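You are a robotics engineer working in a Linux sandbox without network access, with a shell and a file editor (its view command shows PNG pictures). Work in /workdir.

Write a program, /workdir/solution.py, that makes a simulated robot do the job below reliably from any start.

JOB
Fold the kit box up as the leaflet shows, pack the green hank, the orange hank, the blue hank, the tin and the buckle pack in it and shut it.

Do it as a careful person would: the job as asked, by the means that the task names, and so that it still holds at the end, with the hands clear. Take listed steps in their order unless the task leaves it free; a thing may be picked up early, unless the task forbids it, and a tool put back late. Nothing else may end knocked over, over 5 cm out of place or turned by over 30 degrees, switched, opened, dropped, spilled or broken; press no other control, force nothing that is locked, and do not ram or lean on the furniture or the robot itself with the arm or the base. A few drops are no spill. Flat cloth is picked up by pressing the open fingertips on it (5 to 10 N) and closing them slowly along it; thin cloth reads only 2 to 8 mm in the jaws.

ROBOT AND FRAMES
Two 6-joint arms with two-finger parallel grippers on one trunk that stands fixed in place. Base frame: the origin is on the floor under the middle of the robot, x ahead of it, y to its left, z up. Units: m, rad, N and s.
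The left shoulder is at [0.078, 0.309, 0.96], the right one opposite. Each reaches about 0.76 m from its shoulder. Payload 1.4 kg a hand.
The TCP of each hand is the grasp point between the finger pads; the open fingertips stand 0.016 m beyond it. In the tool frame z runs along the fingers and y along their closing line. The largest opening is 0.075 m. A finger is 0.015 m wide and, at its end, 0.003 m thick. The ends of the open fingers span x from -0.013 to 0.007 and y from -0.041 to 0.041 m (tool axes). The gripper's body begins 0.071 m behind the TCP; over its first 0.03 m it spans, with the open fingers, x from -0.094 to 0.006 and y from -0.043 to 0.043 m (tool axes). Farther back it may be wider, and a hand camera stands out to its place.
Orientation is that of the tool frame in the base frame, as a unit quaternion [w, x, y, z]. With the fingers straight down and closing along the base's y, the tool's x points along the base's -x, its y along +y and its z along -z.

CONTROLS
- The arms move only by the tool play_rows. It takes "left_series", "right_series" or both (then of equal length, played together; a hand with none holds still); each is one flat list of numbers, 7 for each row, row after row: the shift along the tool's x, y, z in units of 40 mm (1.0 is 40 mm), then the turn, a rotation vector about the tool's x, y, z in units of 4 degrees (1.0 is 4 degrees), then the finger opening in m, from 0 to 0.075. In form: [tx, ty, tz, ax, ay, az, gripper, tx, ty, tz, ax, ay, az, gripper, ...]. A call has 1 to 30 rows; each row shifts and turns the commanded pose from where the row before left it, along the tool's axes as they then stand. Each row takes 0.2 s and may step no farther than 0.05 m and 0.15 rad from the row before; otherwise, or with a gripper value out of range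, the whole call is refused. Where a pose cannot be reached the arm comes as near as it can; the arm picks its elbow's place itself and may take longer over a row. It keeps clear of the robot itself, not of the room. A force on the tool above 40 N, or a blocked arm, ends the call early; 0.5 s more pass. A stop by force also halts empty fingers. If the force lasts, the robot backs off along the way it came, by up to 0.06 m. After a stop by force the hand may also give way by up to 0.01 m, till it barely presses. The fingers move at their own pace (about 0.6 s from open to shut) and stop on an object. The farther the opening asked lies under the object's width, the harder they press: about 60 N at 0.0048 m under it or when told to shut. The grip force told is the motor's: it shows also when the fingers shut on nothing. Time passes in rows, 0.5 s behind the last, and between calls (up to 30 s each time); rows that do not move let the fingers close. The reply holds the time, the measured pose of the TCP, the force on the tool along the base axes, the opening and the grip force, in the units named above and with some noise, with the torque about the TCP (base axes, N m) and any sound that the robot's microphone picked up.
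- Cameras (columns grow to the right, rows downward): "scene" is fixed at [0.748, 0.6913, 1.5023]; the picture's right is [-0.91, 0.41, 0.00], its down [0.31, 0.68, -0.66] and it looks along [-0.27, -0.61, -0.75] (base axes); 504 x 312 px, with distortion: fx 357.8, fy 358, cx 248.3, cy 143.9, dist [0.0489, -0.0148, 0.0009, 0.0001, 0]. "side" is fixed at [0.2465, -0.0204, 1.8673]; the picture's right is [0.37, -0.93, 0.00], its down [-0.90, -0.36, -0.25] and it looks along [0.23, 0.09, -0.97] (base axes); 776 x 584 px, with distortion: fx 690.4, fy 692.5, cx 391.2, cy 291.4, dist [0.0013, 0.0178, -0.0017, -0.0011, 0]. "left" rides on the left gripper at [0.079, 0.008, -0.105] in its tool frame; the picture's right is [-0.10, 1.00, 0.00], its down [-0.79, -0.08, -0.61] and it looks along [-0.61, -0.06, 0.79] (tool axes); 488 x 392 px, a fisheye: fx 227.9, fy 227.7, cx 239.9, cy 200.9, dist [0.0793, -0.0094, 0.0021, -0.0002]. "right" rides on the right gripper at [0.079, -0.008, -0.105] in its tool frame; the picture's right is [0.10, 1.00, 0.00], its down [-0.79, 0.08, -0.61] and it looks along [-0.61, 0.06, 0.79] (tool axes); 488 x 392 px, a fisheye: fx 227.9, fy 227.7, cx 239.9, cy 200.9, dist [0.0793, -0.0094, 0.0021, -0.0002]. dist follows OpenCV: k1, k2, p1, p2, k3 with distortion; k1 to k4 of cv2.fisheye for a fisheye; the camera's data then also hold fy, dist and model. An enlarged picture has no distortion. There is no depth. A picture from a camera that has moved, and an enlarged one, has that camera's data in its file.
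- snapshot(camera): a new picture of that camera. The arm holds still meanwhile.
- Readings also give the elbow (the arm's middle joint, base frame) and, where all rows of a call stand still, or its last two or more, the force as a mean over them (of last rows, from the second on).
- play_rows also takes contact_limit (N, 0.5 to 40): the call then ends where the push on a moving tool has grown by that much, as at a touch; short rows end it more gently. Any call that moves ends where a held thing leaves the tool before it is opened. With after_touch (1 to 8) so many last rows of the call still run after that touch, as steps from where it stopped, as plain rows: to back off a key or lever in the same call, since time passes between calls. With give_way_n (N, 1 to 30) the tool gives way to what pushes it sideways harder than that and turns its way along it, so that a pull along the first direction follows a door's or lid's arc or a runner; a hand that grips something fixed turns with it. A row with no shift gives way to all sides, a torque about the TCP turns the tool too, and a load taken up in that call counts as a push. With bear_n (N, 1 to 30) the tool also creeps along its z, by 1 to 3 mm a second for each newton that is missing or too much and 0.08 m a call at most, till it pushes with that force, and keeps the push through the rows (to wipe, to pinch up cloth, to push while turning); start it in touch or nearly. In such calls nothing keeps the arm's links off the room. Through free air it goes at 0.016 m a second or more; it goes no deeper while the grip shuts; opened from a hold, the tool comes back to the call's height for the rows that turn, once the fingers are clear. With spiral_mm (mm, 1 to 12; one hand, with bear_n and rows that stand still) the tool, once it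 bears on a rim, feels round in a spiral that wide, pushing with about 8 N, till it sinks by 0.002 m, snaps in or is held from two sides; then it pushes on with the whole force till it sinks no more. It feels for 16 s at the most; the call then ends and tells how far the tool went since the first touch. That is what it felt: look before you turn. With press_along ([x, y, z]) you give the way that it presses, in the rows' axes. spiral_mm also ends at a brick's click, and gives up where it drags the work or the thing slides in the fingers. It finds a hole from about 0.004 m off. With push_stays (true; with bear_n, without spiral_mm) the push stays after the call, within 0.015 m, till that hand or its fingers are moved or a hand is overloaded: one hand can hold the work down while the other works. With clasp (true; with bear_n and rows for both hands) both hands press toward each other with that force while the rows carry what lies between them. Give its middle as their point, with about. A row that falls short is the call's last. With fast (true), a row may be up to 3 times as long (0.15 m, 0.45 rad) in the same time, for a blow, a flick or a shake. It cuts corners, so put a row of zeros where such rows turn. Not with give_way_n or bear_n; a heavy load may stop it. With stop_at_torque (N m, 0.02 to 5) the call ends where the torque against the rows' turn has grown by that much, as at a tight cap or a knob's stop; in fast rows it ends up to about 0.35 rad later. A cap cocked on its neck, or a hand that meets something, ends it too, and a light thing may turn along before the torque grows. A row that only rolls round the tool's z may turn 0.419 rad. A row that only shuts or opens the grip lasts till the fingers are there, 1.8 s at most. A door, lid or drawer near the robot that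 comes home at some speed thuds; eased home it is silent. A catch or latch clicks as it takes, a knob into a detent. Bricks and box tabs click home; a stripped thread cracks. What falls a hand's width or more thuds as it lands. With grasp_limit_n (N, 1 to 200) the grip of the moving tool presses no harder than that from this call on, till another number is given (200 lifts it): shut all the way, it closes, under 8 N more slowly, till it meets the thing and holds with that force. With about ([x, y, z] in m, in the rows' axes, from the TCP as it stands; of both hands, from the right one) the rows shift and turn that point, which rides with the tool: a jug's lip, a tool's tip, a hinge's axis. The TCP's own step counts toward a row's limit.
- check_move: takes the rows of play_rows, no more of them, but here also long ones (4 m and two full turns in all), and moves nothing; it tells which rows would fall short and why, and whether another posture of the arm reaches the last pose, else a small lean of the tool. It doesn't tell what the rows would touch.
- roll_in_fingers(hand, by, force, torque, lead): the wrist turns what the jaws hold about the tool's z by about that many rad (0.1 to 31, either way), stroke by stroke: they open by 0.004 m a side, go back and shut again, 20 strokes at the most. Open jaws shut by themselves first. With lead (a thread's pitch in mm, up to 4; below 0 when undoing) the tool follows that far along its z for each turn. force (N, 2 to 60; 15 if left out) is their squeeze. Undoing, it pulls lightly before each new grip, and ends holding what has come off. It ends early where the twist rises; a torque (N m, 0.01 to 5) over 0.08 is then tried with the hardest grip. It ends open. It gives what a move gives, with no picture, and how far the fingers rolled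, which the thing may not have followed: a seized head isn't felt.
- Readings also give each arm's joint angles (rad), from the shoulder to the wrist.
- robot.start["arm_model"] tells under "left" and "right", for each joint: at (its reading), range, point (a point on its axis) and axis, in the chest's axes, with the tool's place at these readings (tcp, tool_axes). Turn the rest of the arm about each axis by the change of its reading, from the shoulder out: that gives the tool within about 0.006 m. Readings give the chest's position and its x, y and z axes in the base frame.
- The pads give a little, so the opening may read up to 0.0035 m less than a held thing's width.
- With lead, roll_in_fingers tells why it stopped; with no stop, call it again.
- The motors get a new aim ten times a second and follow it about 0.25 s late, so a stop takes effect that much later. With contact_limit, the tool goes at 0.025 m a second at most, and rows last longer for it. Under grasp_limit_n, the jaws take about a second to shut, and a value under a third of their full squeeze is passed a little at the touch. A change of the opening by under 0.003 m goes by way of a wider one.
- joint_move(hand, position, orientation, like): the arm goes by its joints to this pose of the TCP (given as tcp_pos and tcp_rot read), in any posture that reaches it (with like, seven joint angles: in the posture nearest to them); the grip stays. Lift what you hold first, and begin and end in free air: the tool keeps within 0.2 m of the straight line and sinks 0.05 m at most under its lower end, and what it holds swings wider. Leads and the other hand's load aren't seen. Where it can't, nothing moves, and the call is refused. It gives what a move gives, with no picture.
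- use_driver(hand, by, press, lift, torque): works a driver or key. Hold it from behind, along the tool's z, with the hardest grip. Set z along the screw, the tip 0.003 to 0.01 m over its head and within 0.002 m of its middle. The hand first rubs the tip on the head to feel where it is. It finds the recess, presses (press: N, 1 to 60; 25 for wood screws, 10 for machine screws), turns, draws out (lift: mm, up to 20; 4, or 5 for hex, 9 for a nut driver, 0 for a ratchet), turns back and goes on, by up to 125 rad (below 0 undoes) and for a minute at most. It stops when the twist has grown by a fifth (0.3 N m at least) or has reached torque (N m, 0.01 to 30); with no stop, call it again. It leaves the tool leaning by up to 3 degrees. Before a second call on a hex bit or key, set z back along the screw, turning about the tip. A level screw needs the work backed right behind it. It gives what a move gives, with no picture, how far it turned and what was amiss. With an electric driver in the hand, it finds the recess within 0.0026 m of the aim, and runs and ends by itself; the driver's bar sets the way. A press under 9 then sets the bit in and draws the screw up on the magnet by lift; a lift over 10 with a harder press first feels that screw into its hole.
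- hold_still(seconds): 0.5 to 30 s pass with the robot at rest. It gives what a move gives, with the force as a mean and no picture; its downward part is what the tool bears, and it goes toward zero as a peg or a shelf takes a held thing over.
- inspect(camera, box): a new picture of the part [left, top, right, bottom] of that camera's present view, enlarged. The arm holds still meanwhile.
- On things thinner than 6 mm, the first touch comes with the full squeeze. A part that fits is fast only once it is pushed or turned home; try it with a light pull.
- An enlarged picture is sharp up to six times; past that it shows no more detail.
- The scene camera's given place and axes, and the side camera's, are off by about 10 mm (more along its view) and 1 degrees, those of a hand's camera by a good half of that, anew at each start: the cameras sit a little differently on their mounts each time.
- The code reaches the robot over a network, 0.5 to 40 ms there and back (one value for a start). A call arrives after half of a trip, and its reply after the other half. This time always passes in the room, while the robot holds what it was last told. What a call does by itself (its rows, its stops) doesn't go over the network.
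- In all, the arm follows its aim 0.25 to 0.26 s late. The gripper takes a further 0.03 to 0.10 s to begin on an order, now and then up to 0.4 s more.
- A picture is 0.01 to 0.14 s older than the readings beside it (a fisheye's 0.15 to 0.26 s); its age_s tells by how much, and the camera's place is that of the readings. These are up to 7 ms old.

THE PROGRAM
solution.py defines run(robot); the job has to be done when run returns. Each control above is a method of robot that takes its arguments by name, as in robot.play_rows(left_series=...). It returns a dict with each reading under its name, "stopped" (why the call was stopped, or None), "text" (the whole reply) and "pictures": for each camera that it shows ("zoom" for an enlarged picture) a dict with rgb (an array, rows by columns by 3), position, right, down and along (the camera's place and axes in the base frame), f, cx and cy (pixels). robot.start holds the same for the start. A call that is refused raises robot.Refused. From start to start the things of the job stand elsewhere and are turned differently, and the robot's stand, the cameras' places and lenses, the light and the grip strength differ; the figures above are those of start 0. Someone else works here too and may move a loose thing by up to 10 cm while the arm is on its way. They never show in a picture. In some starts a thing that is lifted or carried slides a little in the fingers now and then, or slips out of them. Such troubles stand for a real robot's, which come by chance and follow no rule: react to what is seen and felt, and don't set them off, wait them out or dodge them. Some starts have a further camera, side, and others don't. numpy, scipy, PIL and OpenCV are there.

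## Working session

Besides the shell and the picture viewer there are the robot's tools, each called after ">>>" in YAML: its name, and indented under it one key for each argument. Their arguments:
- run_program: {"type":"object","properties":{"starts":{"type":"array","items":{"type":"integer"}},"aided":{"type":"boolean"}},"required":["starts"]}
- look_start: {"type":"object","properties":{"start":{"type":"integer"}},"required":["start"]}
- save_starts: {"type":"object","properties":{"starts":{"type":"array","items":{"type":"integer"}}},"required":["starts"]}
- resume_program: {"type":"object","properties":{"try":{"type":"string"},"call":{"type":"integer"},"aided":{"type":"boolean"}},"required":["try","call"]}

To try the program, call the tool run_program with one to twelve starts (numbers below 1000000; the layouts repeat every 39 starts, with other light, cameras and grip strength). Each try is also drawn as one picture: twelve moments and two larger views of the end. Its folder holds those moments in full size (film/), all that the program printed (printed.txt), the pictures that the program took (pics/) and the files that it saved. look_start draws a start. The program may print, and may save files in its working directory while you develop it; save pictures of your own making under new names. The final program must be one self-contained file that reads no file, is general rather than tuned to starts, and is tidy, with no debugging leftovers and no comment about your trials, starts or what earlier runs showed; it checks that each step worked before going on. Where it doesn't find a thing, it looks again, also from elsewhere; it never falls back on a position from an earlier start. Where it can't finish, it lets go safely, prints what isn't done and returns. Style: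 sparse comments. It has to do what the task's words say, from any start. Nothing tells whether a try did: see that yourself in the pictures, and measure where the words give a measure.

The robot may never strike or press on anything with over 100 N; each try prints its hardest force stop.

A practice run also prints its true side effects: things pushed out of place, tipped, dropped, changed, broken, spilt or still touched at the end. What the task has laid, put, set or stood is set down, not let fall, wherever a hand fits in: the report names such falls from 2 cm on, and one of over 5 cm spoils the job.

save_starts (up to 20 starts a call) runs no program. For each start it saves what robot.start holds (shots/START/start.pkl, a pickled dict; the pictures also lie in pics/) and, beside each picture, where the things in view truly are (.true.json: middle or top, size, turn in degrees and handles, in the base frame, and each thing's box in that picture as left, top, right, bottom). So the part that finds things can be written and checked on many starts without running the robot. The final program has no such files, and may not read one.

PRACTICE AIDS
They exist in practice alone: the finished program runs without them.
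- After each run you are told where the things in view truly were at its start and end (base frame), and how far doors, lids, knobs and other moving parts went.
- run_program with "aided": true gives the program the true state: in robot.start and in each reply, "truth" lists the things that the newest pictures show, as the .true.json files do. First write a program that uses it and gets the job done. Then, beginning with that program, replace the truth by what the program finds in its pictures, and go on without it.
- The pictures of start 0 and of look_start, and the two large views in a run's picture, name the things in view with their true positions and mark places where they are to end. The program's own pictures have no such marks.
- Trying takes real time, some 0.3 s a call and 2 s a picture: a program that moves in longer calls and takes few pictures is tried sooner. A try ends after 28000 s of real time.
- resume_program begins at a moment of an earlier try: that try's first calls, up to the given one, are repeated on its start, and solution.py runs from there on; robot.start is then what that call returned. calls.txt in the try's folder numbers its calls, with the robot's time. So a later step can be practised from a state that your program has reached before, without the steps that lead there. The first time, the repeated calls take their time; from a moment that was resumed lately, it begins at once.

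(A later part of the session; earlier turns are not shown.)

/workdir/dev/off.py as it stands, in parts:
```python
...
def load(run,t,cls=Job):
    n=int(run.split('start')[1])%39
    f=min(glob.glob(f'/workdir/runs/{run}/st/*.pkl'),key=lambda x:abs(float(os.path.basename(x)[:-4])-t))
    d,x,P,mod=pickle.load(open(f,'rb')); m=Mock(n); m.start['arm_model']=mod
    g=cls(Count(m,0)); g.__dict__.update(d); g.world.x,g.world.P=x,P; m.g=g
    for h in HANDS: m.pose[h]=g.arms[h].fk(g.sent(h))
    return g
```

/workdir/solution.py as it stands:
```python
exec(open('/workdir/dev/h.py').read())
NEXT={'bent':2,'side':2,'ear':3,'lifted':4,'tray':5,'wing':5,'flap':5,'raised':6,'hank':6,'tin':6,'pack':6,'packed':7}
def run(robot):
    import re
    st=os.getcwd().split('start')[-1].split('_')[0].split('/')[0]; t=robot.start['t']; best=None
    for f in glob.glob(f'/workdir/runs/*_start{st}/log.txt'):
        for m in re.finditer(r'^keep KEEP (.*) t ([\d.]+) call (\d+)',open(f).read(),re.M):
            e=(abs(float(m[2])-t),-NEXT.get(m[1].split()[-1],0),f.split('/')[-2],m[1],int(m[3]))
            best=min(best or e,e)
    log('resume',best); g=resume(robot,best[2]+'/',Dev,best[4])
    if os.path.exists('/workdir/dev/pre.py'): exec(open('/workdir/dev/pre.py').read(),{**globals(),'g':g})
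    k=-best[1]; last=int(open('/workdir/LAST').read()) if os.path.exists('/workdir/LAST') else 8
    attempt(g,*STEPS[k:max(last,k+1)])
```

```bash
cd /workdir; grep -n "check_move" dev/*.py runs/06[2-3]*/solution.py 2>/dev/null | cut -c1-260 | head; cat dev/mock.py | cut -c1-220; f=$(ls runs/*/probe.pkl | head -1); python3 - <<E
import pickle
d=pickle.load(open('$f','rb')); print(type(d),len(d))
s=set()
for r in d[:400]:
    t=[x for x in r if isinstance(x,str) and len(x)>8]
    k=str(t)[:45]
    if k not in s and len(s)<7: s.add(k); print(t)
E
```

```text
dev/mock.py:29:    def check_move(s,**k): return {'text':'every row is in reach'}
runs/063_start0/solution.py:9:        try: t=robot.check_move(**{h+'_series':rows.ravel().tolist()})['text']
runs/063_start1/solution.py:9:        try: t=robot.check_move(**{h+'_series':rows.ravel().tolist()})['text']
runs/063_start10/solution.py:9:        try: t=robot.check_move(**{h+'_series':rows.ravel().tolist()})['text']
runs/063_start2/solution.py:9:        try: t=robot.check_move(**{h+'_series':rows.ravel().tolist()})['text']
runs/063_start3/solution.py:9:        try: t=robot.check_move(**{h+'_series':rows.ravel().tolist()})['text']
runs/063_start4/solution.py:9:        try: t=robot.check_move(**{h+'_series':rows.ravel().tolist()})['text']
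class Mock:
    class Refused(Exception): pass
    def __init__(s,n):
        s.start=pickle.load(open(f'/workdir/shots/{n}/start.pkl','rb')); s.t=0; s.n=0
        s.arms={h:Arm(s.start['arm_model'][h],np.array(s.start['chest position'])) for h in HANDS}
        s.q={h:np.array(s.start[h+'_joint angles'])[JOINTS] for h in HANDS}; s.w={h:OPEN for h in HANDS}; s.pose={}; s.g=None; s.wid=None
        for h in HANDS:
            s.pose[h]=np.array(s.start[h+'_tcp_pos']),Rotation.from_quat(np.roll(s.start[h+'_tcp_rot'],-1)).as_matrix()
    def reply(s):
        r={'t':s.t,'stopped':None,'text':''}
        for h in HANDS:
            q=s.g.aim[h] if s.g else s.q[h]; p,R=s.arms[h].fk(q)
            r.update({h+'_tcp_pos':p,h+'_tcp_rot':np.roll(Rotation.from_matrix(R).as_quat(),1),h+'_joint angles':np.insert(q,2,0),h+'_width':s.wid(h) if s.wid else s.w[h],h+'_grip_force':0,h+'_contact_force':[0,0,0]})
        return r
    def play_rows(s,**k):
        s.n+=1
        for h in HANDS:
            if h+'_series' not in k: continue
            rows=np.reshape(k[h+'_series'],(-1,7)); assert len(rows)<=30; f=3 if k.get('fast') else 1
            for r in rows:
                assert norm(r[:3])*.04<=.05*f and norm(r[3:6])*rad(4)<=.15*f and 0<=r[6]<=.075,r
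                p,R=s.pose[h]; s.pose[h]=p+R@r[:3]*.04,R@expm(r[3:6]*rad(4)); s.w[h]=r[6]
                q,room=s.arms[h].ik(*s.pose[h]); s.q[h]=q[0]; L=s.arms[h].limits
                if (q<L[:,0]-.01).any() or (q>L[:,1]+.01).any(): print('LIMIT',h,q)
        s.t+=.5+.2*len(rows); return s.reply()
    def hold_still(s,seconds): s.t+=seconds; return s.reply()
    def snapshot(s,camera):
        c=dict(s.start['pictures'][camera]); c['rgb']=c['rgb']*0; return {**s.reply(),'pictures':{camera:c}}
    def check_move(s,**k): return {'text':'every row is in reach'}
    def joint_move(s,hand,position,orientation,like=None):
        s.pose[hand]=np.array(position),Rotation.from_quat(np.roll(orientation,-1)).as_matrix(); s.t+=1; return s.reply()Traceback (most recent call last):
  File "<stdin>", line 2, in <module>
ModuleNotFoundError: No module named 'base'
```

```bash
cd /workdir; sed -n 5,16p runs/063_start0/solution.py | cut -c1-260; cd dev; python3 - <<E
import pickle,glob
d=pickle.load(open(glob.glob('../runs/063*/probe.pkl')[0],'rb')); print(type(d),len(d))
s=set()
for r in d[:600]:
    t=[x for x in r if isinstance(x,str) and len(x)>8]
    import re
    k=re.sub(r'[\d.]+','',str(t))[:90]
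    if k not in s and len(s)<8: s.add(k); print(t)
E
```

```text
    g=Dev(robot); rng=np.random.default_rng(int(abs(robot.start['left_tcp_pos'][0])*1e4)); out=[]
    def probe(h,P,R):
        poses=[g.arms[h].fk(g.sent(h))]+[(p,R) for p in P]
        rows=np.array([[*(A.T@(b-a)/.04),*(logm(A.T@B)/rad(4)),g.width[h]] for (a,A),(b,B) in zip(poses,poses[1:])]).round(5)
        try: t=robot.check_move(**{h+'_series':rows.ravel().tolist()})['text']
        except robot.Refused as e: t='refused '+str(e)
        return t
    def rot(): return upright(rng.uniform(0,360),rng.uniform(0,45),turn(EZ,rng.uniform(0,360))@EX)
    g.go({'left':Key(np.array([.35,.45,.95]),DOWN,0.),'right':Key(np.array([.42,-.15,.85]),DOWN,0.)})
    n=0
    while n<40:
        R=rot(); p=np.array([.42,rng.uniform(-.2,.1),rng.uniform(.75,.84)]); X=p-np.outer(np.arange(0,.3,.004),EX)
<class 'list'> 96
['every row is in reach']
["right hand would fall short: row 18, 19, 20, 21, 22, 23, 24, 25 (row 18: the arm would meet the robot's body; short by 0.003 m and 0.0 rad; no clear posture reaches the last pose from here; it does with the tool turned by [-0.07, 0.244, 0.017] rad about the base axes)"]
["right hand would fall short: row 25 (row 25: the arm would meet the robot's body; short by 0.005 m and 0.0 rad; no clear posture reaches the last pose from here; it does with the tool turned by [-0.209, 0.0, -0.157] rad about the base axes)"]
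["right hand would fall short: row 23, 24 (row 23: the arm would meet the robot's body; short by 0.005 m and 0.0 rad; no clear posture reaches the last pose from here; it does with the tool turned by [-0.052, 0.244, -0.035] rad about the base axes)"]
["right hand would fall short: row 20, 21, 22, 23, 24, 25 (row 20: the arm would meet the robot's body; short by 0.005 m and 0.0 rad; no clear posture reaches the last pose from here; it does with the tool turned by [-0.175, 0.157, 0.105] rad about the base axes)"]
["right hand would fall short: row 19, 20, 21, 22, 23, 24, 25 (row 19: the arm would meet the robot's body; short by 0.006 m and 0.0 rad; no clear posture reaches the last pose from here; it does with the tool turned by [-0.035, 0.506, -0.105] rad about the base axes)"]
["right hand would fall short: row 17, 18, 19, 20, 21, 22, 23, 24, 25 (row 17: the arm would meet the robot's body; short by 0.004 m and 0.0 rad; no clear posture reaches the last pose from here; it does with the tool turned by [-0.314, 0.332, -0.244] rad about the base axes)"]
["right hand would fall short: row 21, 22, 23, 24, 25 (row 21: the arm would meet the robot's body; short by 0.005 m and 0.0 rad; no clear posture reaches the last pose from here; it does with the tool turned by [-0.314, 0.367, -0.192] rad about the base axes)"]
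```

```bash
cd /workdir; ls; wc -l src/*
```

```text
dev
my
pics
runs
shots
solution.py
src
start0
   196 src/a_geometry.py
   111 src/b_box.py
   361 src/c_world.py
   177 src/c_x_scene.py
   284 src/d_rig.py
   757 src/f_fold.py
   482 src/g_job.py
  2368 total
```

```bash
cd /workdir; cat src/g_job.py
```

```text
# Views of the table for the left hand, mirrored for the right: place, turn inward, pitch and roll.
SURVEY = [((0.33, 0.32, 0.98), 0, 0, 0), ((0.41, 0.28, 1.0), 10, 38, 0), ((0.38, 0.2, 0.98), 40, 8, 0)]
SECOND_SURVEY = [((0.27, 0.3, 0.93), -20, 0, 0), ((0.44, 0.3, 0.96), -15, 22, 0), ((0.36, 0.16, 1.0), 10, 20, 0)]
CLOSE_VIEWS = [((0.46, 0.17, 0.86), 0, 28, 17), ((0.42, 0.16, 0.84), 75, 6, -17)]
# Where the things go in the box (mm), their length along its y.
SLOTS = {"tin": [(60, -32)], "buckle pack": [(60, 29)]}
LEAST_HELD = 0.012
TIN_LAST = sorted(THINGS, key=lambda name: name == "tin")
HANK_SLOTS = [(-66, 0), (-26, 0), (14, 0)]


def lump(name, place, floor=0.0):
    return turn(EZ, place.yaw), np.r_[place.xy, TABLE + floor + THINGS[name][2] / 2], THINGS[name] / 2


class Job(Folder):
    def __init__(self, robot):
        super().__init__(robot)
        self.leaflet, self.home, self.barred, self.tight = [], None, [], False
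        self.things, self.packed, self.stocked = {}, {}, False

    def tour(self, stations, shift=np.zeros(3)):
        """Pictures from both hands at these stations."""
        views = []
        for place, yaw, pitch, roll in stations:
            goals = {h: Key(np.array(place) * [1, s, 1] + shift,
                            turn(EZ, -s * yaw) @ expm(rad([s * roll, -pitch, 0])) @ DOWN, OPEN)
                     for h, s in zip(HANDS, (1, -1))}
            with suppress(Trouble):
                self.go(goals)
            views += [self.view(h) for h in HANDS]
        return views

    def cameras(self, views):
        return [self.world.camera(view)[0] for view in views]

    def locate_box(self, views, yaws):
        """Finds the box anywhere on the table; tells whether the pictures bear it out."""
        world, results = self.world, []
        places = find_card(self.cameras(views), world.angles(), yaws)
        turned = [place for place in places if abs(wrap(rad(place.yaw - places[0].yaw))) > 2]
        start = world.x, world.P
        for place in places[:1] + turned[:1]:
            world.x, world.P = start[0].copy(), start[1].copy()
            world.put([*place.xy, rad(place.yaw)], 0.02, 4)
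            results.append((np.mean([world.fit(view) for view in views]), world.x, world.P))
        matched, *state = max(results, key=lambda result: result[0])
        world.x, world.P = state if matched > 0.55 else start
        self.seen(views[-1], matched)
        return matched > 0.55

    def survey(self):
        views = []
        for stations in (SURVEY, SECOND_SURVEY):
            new = self.tour(stations)
            for view in new:
                self.world.see_fingertips(view)
            views += new
            if self.locate_box(views, range(0, 360, 4)):
                break
        else:
            raise Trouble("the box was not found")
        cameras = self.cameras(views)
        self.table = find_table(cameras, self.world.places())
        foot = find_leaflet(cameras, self.table, self.world.places())
        self.leaflet = [board(foot)] if foot.score > 0.25 else []
        (_, right), (_, left) = self.table
        self.furniture = self.leaflet + [(np.eye(3), np.array([0.5, y, 0]), np.array([1, 0.5, height])) for y, height in
                                         ((right - 0.5, 2), (left + 0.51, TABLE + 0.15), (left + 0.58, TABLE + 0.3))]
        for name in TIN_LAST:
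            self.spot(name, cameras)
        self.home = self.best_place()
        log("table", self.table.ravel(), "leaflet", foot.xy, foot.yaw, "home", self.home, [(n[:4], round(float(p.score), 2), *p.xy.round(3).tolist()) for n, p in self.things.items()])

    def floor(self, xy):
        """The height of the card, if any, that a thing at this place lies on."""
        places = {name: place for name, place in self.world.places().items() if name in ("base", "back wall", "lid")}
        return max(0, 1 - cast(places, np.r_[xy, TABLE + 1], np.r_[xy, TABLE][None])[1][0])

    def spot(self, name, cameras, near=None, floors=(0,)):
        """Looks for a thing near a place or all over the table, and notes where it lies."""
        bounds = self.table + [(0, 0.02), (0, -0.02)] if near is None else near[:2] + np.array([[-0.15], [0.15]])
        hiding = self.leaflet + [block for other_name, block in self.loose.items() if name == "tin" != other_name]
        places = [(find_thing(cameras, name, bounds, hiding, floor), floor) for floor in floors]
        place = max((place._replace(score=place.score - 10 * max(0, abs(self.floor(place.xy) - floor) - 0.01))
                     for place, floor in places), key=lambda place: place.score)
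        log("spot", name, round(float(place.score), 2), place.xy, place.yaw)
        expected = near is not None and norm(place.xy - near[:2]) < 0.015
        if place.score < (0.58 if name == "tin" else 0.45) - 0.12 * expected:
            return False
        if name in self.things:
            place = place._replace(yaw=place.yaw + 180 * round((self.things[name].yaw - place.yaw) / 180))
        self.things[name], self.loose[name] = place, lump(name, place, self.floor(place.xy))
        return True

    def best_place(self):
        """Where the box is best worked on: in reach of both arms, on the table and clear of the rest."""
        now = self.world.place()
        straight = np.pi * round(now[2] / np.pi)
        outline = np.vstack([RINGS[name] @ R.T + t for name, (R, t) in fold(self.world.angles()).items()])
        inset, margin = (0.08, 0.012) if self.tight else (0.112, 0.03)

        def gap(blocks, places):
            return gaps(blocks, np.array([outline @ expm(EZ * yaw).T + (x, y, TABLE) for x, y, yaw in places]), 0)

        def awkward(place):
            miss = (place - [0.41, -0.04 * np.cos(straight), straight]) / [0.03, 0.05, rad(10)]
            tried = sum((abs(place - barred) < (0.014, 0.05, rad(8))).all() for barred in self.barred)
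            inward = max(0, self.table[0, 0] + inset - place[0]) / 0.002
            return miss @ miss + inward + max(0, place[0] - 0.415) / 0.008 + 5 * tried

        best = np.inf, now
        grid = itertools.product(np.arange(0.33, 0.465, 0.005), np.arange(-0.12, 0.125, 0.02), rad(np.arange(-12, 13, 3)))
        for place in sorted(np.array(list(grid)) + [0, 0, straight], key=awkward):
            if awkward(place) > best[0]:
                break
            cost = awkward(place) + max(0, margin - gap(self.leaflet, [place])[0]) / 0.001
            if cost < best[0]:
                near = gap(self.loose.values(), np.linspace(now, place, 6)[1:])
                cost += max(0, 0.005 - near.min()) / 0.006 + max(0, 0.035 - near[-1]) / 0.025
                best = min(best, (cost, place), key=lambda entry: entry[0])
        return best[1]

    def handles(self):
        """The ways to pinch a standing wall, each with its cost."""
        def side(name, y, flip, lean):
            (R, t), s = self.world.places()[name], np.sign(PANELS[name].pivot[0])
            tool = self.world.frame()[0] @ turn(EX, lean) @ axes(-EZ, flip * EX)
            return fingertip(R @ mm([s * 133, y, 1.5]) + t, tool, 0.04)

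        def inner(x, flip, lean, slope):
            return self.lift_keys(x, flip, lean, slope)[1]._replace(width=np.interp(slope, (52, 64), (0.06, OPEN)))

        found = [(abs(y) / 100 + abs(lean) / 40, partial(side, name, y, flip, lean))
                 for name in SIDES if self.angle(name) > 65
                 for y in (0, -35, 35) for flip in (1, -1) for lean in (0, -20, 20)]
        if self.angle("front wall") < 15 and self.angle("wall top") + self.angle("inner wall") > 22:
            found += [(0.5 + abs(x) / 100 + abs(lean) / 40 + slope / 100, partial(inner, x, flip, lean, slope))
                      for x in (0, -45, 45) for flip in (1, -1) for lean in (0, -15, 15, -28, 28) for slope in (52, 64)]
        return found

    def slide_keys(self, handle, goal):
        (R, t), grip, keys = self.world.frame(), handle(), []
        for place in np.linspace(self.world.place(), goal, 4):
            B, b = self.world.frame(place)
            keys.append(Key(B @ R.T @ (grip.p - t) + b, B @ R.T @ grip.R, 0.0))
        last = keys[-1]._replace(width=grip.width)
        return [backed(grip, 0.055), grip, *keys, last, backed(last, 0.055)]

    def slide(self):
        """Pinches a standing wall and slides the box by it to its working place."""
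        now = self.world.place()
        plans = [Plan(cost + 4 * (1 - share), hand, partial(self.slide_keys, handle, now + share * (self.home - now)))
                 for cost, handle in self.handles() for hand in HANDS for share in (1, 0.5)]
        plan = self.choose(plans, self.obstacles(), "a wall to move the box by")
        hand = plan.hand
        log("slide", hand, plan.cost, plan.keys.args[0].args, plan.keys.args[1])
        self.go({hand: plan.keys()[0], other(hand): self.parked(other(hand))})
        self.check(hand)
        keys, (R, t) = plan.keys(), self.world.frame()
        with self.touching(hand):
            self.move(hand, keys[1:3], 0.08, rest=4, grasp_limit_n=40)
            if self.opening(hand) > 0.001:
                p, A = self.pose(hand)
                self.move(hand, keys[3:6], 0.08, 0.3, rest=1)
                self.settle(hand, 0.004)
                self.trace("slid", hand)
                q, B = self.pose(hand)
                spin = logm(B @ A.T)[2]
                self.world.put([*(q + expm(EZ * spin) @ (t - p))[:2], self.world.place()[2] + spin], 0.008, 3)
                self.move(hand, [keys[6], *keys[6:]], 0.1, rest=2)
            else:
                self.shunned += self.chosen
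                self.move(hand, [keys[1], keys[1], keys[0]], 0.1, rest=2)
        for name in (*FRONT[1:], *SIDES):
            self.world.unsettle(name, 4 if self.angle(name) > 3 else 0)
        self.look(hand)
        self.trace("placed", hand)

    def off_place(self):
        """How far the box is from its working place; 1 is near enough."""
        return (abs(self.world.place() - self.home) / (0.009, 0.025, rad(4))).max()

    def centre(self, slack):
        if self.off_place() > slack * (1 + 2 * (self.angle("lid") > 20)) and self.handles():
            self.lift_hands()
            for _ in range(3):
                self.slide()
                if self.off_place() <= 1:
                    break

    def lift_hands(self):
        for hand in HANDS:
            if self.push[hand].any():
                self.let_go(hand)

    def leave(self):
        self.free_hands()
        with suppress(Trouble):
            self.go({hand: self.parked(hand) for hand in HANDS})

    def recover(self):
        """Frees both hands and finds the box anew."""
        self.free_hands()
        self.laden.clear()
        for name, angle in self.world.angles().items():
            self.world.unsettle(name, 8 if angle > 5 else 2)
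        yaws = deg(self.world.place()[2]) + np.arange(-60, 61, 4)
        if not any(self.locate_box(self.tour(stations), yaws) for stations in (SURVEY[::2], SECOND_SURVEY)):
            raise Lost("the box was not found again")

    def achieve(self, what, done, act, tries, slack=2.5):
        """Repeats a step until the box shows that it is done."""
        self.shunned, self.barred = [], []
        for _ in range(tries):
            if done():
                return
            before, self.chosen = np.array(list(self.world.angles().values())), []
            try:
                self.centre(slack)
                act()
            except Moved:
                continue
            except OutOfReach as why:
                log("TROUBLE", what, why)
                if self.off_place() <= 1:
                    self.tight = not self.tight
                    self.barred.append(self.world.place())
                self.home, slack = self.best_place(), 1
            except Trouble as why:
                log("TROUBLE", what, why)
                self.recover()
            if (list(self.world.angles().values()) - before).max() < 8:
                self.shunned += self.chosen
        if not done():
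            raise Trouble(f"could not {what}")

    def calibrate(self):
        x, y, yaw = self.world.place()
        for view in self.tour(CLOSE_VIEWS, np.array([min(0, x - 0.41), y + 0.07 * np.cos(yaw), 0])):
            self.world.see_fingertips(view)
            self.seen(view, self.world.fit(view))

    def raise_wall(self, name, enough, goal):
        """Lifts a flat wall until it can be pushed, and folds it so far over that it springs back to its place."""
        folds = []

        def act():
            if self.angle(name) < 20:
                return self.lift_edge(name)
            last = folds[-1] + np.clip((enough + 3 - self.angle(name)) / 0.6, 3, 14) if folds else goal
            felt = self.overfold(name, min(last, goal + 4 if name in SIDES else 176), 25, name in SIDES)
            folds.append(max(felt, goal - 4) if name in SIDES else last)

        self.achieve(f"raise the {name}", lambda: self.angle(name) > enough - 2 * max(0, len(folds) - 1), act, 12, 1.7)
        self.trace("KEEP " + name, None)

    def fold_ear(self, name):
        self.achieve(f"fold the {name} in", lambda: self.angle(name) > 86,
                     lambda: (self.twist_ear if self.angle(name) < 18 else self.sweep_ear)(name), 8)
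        self.trace("KEEP " + name, None)

    def bend_inner_wall(self):
        self.calibrate()
        self.achieve("bend the inner wall", lambda: self.angle("wall top") + self.angle("inner wall") > 26,
                     partial(self.lift_edge, "wall top"), 9, np.inf)
        self.trace("KEEP bent", None)

    def raise_sides(self):
        for name in SIDES[::-1 if np.cos(self.home[2]) > 0 else 1]:
            self.raise_wall(name, 85, 151)

    def fold_ears(self):
        for name in EARS:
            self.fold_ear(name)

    def close_front(self):
        nudged = set()

        def act():
            # An ear of a side that leans out stands in the way of the inner wall.
            leaning = [name for name in SIDES if self.angle(name) < 85 and name not in nudged]
            if leaning:
                self.overfold(leaning[0], 100, 3)
                nudged.add(leaning[0])
            elif self.angle("front wall") < 24:
                self.lift_front()
                self.trace("KEEP lifted", None)
            else:
                self.roll_front()
                nudged.clear()

        self.clicked = False
        self.achieve("close the front wall", lambda: self.clicked and self.angle("front wall") > 80, act, 12)
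        self.trace("KEEP tray", None)

    def fold_lid(self):
        for name in WINGS:
            self.raise_wall(name, 89, 172)
        self.raise_wall("flap", 47, 94)
        self.achieve("raise the lid", lambda: self.angle("back wall") + self.angle("lid") > 13, self.raise_lid, 4, 1.7)
        self.trace("KEEP raised", None)

    def grip_key(self, name, point, yaw, flip, pitch, shift, skew=0, roll=0):
        """The open fingers down to the floor on both sides of a thing that lies at this point."""
        R = turn(EZ, yaw + skew) @ turn(EX, roll) @ turn(EY, pitch) @ axes(-EZ, flip * EY)
        width = min(OPEN, THINGS[name][1] + 0.026 + abs(skew) / 3000)
        return fingertip(point + turn(EZ, yaw) @ [shift, 0, 0.002 + width / 2 * abs(np.sin(rad(roll)))], R, width)

    def pick_keys(self, name, spin, *style):
        place = self.things[name]
        grip = self.grip_key(name, np.r_[place.xy, TABLE + self.floor(place.xy)], place.yaw + spin, *style)
        return [raised(grip, 0.12), grip, backed(grip, 0.06), raised(grip, 0.06)]

    def put_keys(self, name, slot, spin, *style):
        grip = self.grip_key(name, self.at(*slot, 2), deg(self.world.place()[2]) + spin, *style)
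        grip = grip._replace(width=THINGS[name][1] + 0.011)
        return [raised(grip, 0.09), grip]

    def pick_plans(self, name):
        tin, hank = name == "tin", "hank" in name
        for style in itertools.product(range(0, 180, 30) if tin else (0,), (1, -1), (0, -15, 15, -28, 28, -40, 40),
                                       (0, -0.018, 0.018) if hank else (0,), (0,) if tin else (0, -15, 15, -30, 30),
                                       (0, -12, 12, -24, 24)):
            pitch, shift, skew, roll = style[2:]
            cost = abs(pitch) / 30 + abs(shift) / 0.02 + (skew / 20) ** 2 + (roll / 13) ** 2
            yield from (Plan(cost, hand, partial(self.pick_keys, name, *style)) for hand in HANDS)

    def best_put(self, name, hand, flip, pitch, shift):
        """The best way to set down a thing that is held so; the hand may stand a little straighter than it did."""
        hank, taken = "hank" in name, [slot for other_name, slot in self.packed.items() if other_name != name]
        puts = [Plan(i / 10 + abs(np.cos(rad(spin))) / 2 + abs(turned) / 12 + eased / (8 if hank else 16), hand,
                     partial(self.put_keys, name, slot, spin + turned, flip, pitch - np.sign(pitch) * eased, shift))
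                for i, slot in enumerate(SLOTS.get(name, HANK_SLOTS)) if slot not in taken
                for spin in range(90, 450, 180 if hank else 90)
                for turned in ((0, -8, 8) if hank else (0, -20, 20)) for eased in (0, 12, 24)[:3 - hank] if eased <= abs(pitch)]
        return next(self.ranked(puts, self.blocks("base", *SIDES, *EARS)), (None,))[0]

    def pack_plans(self, name):
        """The best way to pick a thing up that lets the same hand set it down in a free slot."""
        places, best, best_put = self.world.places(), (np.inf, None, None), cache(partial(self.best_put, name))
        others = [block for other_name, block in self.loose.items() if other_name != name]
        walls = others + slabs({n: place for n, place in places.items() if n not in ("base", "back wall", "lid")})
        for pick, _ in self.ranked(self.pick_plans(name), [TABLE_TOP, *others, *slabs(places)]):
            if pick.cost > best[0]:
                break
            grip, put = pick.keys()[1], best_put(pick.hand, *pick.keys.args[2:5])
            fingers = hand_spheres(grip.width)[-FINGERS:]
            crowding = max(0, 0.006 - gaps(walls, (grip.p + fingers[:, :3] @ grip.R.T)[None], fingers[:, 3])[0])
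            if put:
                best = min(best, (pick.cost + put.cost + crowding / 0.004, pick, put), key=lambda entry: entry[0])
        if best[1] is None:
            raise OutOfReach(f"no way to reach the {name}")
        return self.adopt(best[1]), best[2]

    def search(self, name):
        views = []
        for stations in (SURVEY, SECOND_SURVEY):
            views += self.tour(stations)
            self.look(views[-1]["hand"], views[-1])
            if self.spot(name, self.cameras(views), None, (0, 0.025, 0.05)):
                return
        self.forget(name)
        raise Trouble(f"the {name} was not found")

    def forget(self, name):
        self.things.pop(name, None)
        self.loose.pop(name, None)

    def in_tray(self, name, slack):
        """Whether a thing lies in the tray, clear of where the wings and the flap come down."""
        (R, t), (B, middle, half) = self.world.frame(), self.loose[name]
        reach = half[:2] if name == "tin" else abs((R.T @ B)[:2, :2]) @ half[:2]
        log("in tray", name, (R.T @ (middle - t) * 1000).round(), reach * 1000)
        return (abs((R.T @ (middle - t))[:2] - mm([0, 3])) + reach < mm([94, 71]) + slack).all()

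    def set_down(self, hand, key):
        held = key._replace(width=0.0)
        self.move(hand, [raised(held, 0.04)], 0.1, rest=1)
        self.settle(hand, 0.003)
        self.move(hand, landing(held, 3), 0.08, rest=2)
        self.trace("down", hand)
        self.move(hand, [key, key, key, raised(key, 0.03), raised(key, 0.11)], 0.1, rest=2)
        self.laden.discard(hand)

    def pick_up(self, name, pick):
        """Looks at a thing from above, grips and lifts it; gives the key of the grip."""
        hand, before = pick.hand, self.things[name]
        goals = {hand: pick.keys()[0], other(hand): self.parked(other(hand))}
        self.go(goals)
        if not self.spot(name, self.cameras([self.view(hand)]), before.xy, {0, round(self.floor(before.xy), 2)}):
            self.search(name)
            self.go(goals)
        if norm(self.things[name].xy - before.xy) > 0.02 or abs(self.things[name].yaw - before.yaw) > 20:
            raise Moved(f"the {name} has moved")
        _, grip, above, lifted = pick.keys()
        self.move(hand, [above, backed(grip, 0.028)], rest=1)
        self.settle(hand, 0.003)
        self.move(hand, landing(grip, 1.5), 0.08, rest=1)
        self.move(hand, [grip._replace(width=0.0)], rest=6, grasp_limit_n=22)
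        self.trace("grip", hand)
        if not LEAST_HELD < self.opening(hand) < THINGS[name][1] + 0.01:
            self.move(hand, [grip, grip, grip, above], rest=2)
            raise Moved(f"the {name} was missed")
        self.forget(name)
        self.laden.add(hand)
        self.move(hand, [lifted._replace(width=0.0)], 0.1)
        return grip

    def fetch(self, name):
        """Takes a thing to a free slot, or back to where it lay if that fails."""
        if name not in self.things:
            self.search(name)
        pick, put = self.pack_plans(name)
        hand = pick.hand
        log("pack", name, hand, round(pick.cost, 2), pick.keys.args[1:], round(put.cost, 2), put.keys.args[1:])
        grip = self.pick_up(name, pick)
        try:
            self.go({hand: put.keys()[0]._replace(width=0.0)}, 1)
            self.check(hand)
        except Trouble:
            if self.opening(hand) > LEAST_HELD:
                self.go({hand: raised(grip, 0.06)._replace(width=0.0)}, 1)
                self.set_down(hand, grip)
            raise
        self.trace("carried", hand)
        self.set_down(hand, put.keys()[1])
        self.world.loosen(0.004, 1.5)
        self.packed[name] = put.keys.args[1]
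        self.trace("KEEP " + name, None)

    def take_stock(self, tries):
        """Looks into the tray; what does not lie well in it counts as not packed."""
        views = []
        for hand in sorted(HANDS, key=lambda hand: norm(self.pose(hand)[0] - self.at(0, 0, 0))):
            self.go({hand: self.overlook(hand, 0, 160), other(hand): self.parked(other(hand))})
            views.append(self.look(hand))
            good = [name for name in TIN_LAST if self.spot(name, self.cameras(views), self.at(0, 0, 0), (CARD,))
                    and self.in_tray(name, 0.002 * tries[name])]
            if len(good) == len(THINGS):
                break
        for name in good:
            self.forget(name)
        self.packed = {name: self.packed[name] for name in good}
        self.stocked = len(good) == len(THINGS)

    def pack(self):
        tries = dict.fromkeys(THINGS, -1)

        def act():
            missing = [name for name in THINGS if name not in self.packed]
            if not missing:
                return self.take_stock(tries)
            name = min(missing, key=lambda name: (tries[name] + 1) // 2)
            tries[name] += 1
            self.fetch(name)

        self.lift_hands()
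        self.achieve("pack the things", lambda: self.stocked, act, 24, 3)
        self.trace("KEEP packed", None)

    def shut(self):
        self.achieve("shut the lid", lambda: self.angle("back wall") + self.angle("lid") > 171, self.shut_lid, 5, 1.7)


def run(robot):
    job = Job(robot)
    steps = [("find the box", job.survey), ("bend the inner wall", job.bend_inner_wall),
             ("raise the sides", job.raise_sides), ("fold the ears in", job.fold_ears),
             ("close the front wall", job.close_front), ("fold the wings and the flap", job.fold_lid),
             ("pack the things", job.pack), ("shut the lid", job.shut)]
    for i, (_, step) in enumerate(steps):
        try:
            step()
        except Trouble as why:
            print(f"Not done: {', '.join(what for what, _ in steps[i:])} ({why}).")
            break
    else:
        print("The box is folded, packed and shut.")
    job.leave()
```

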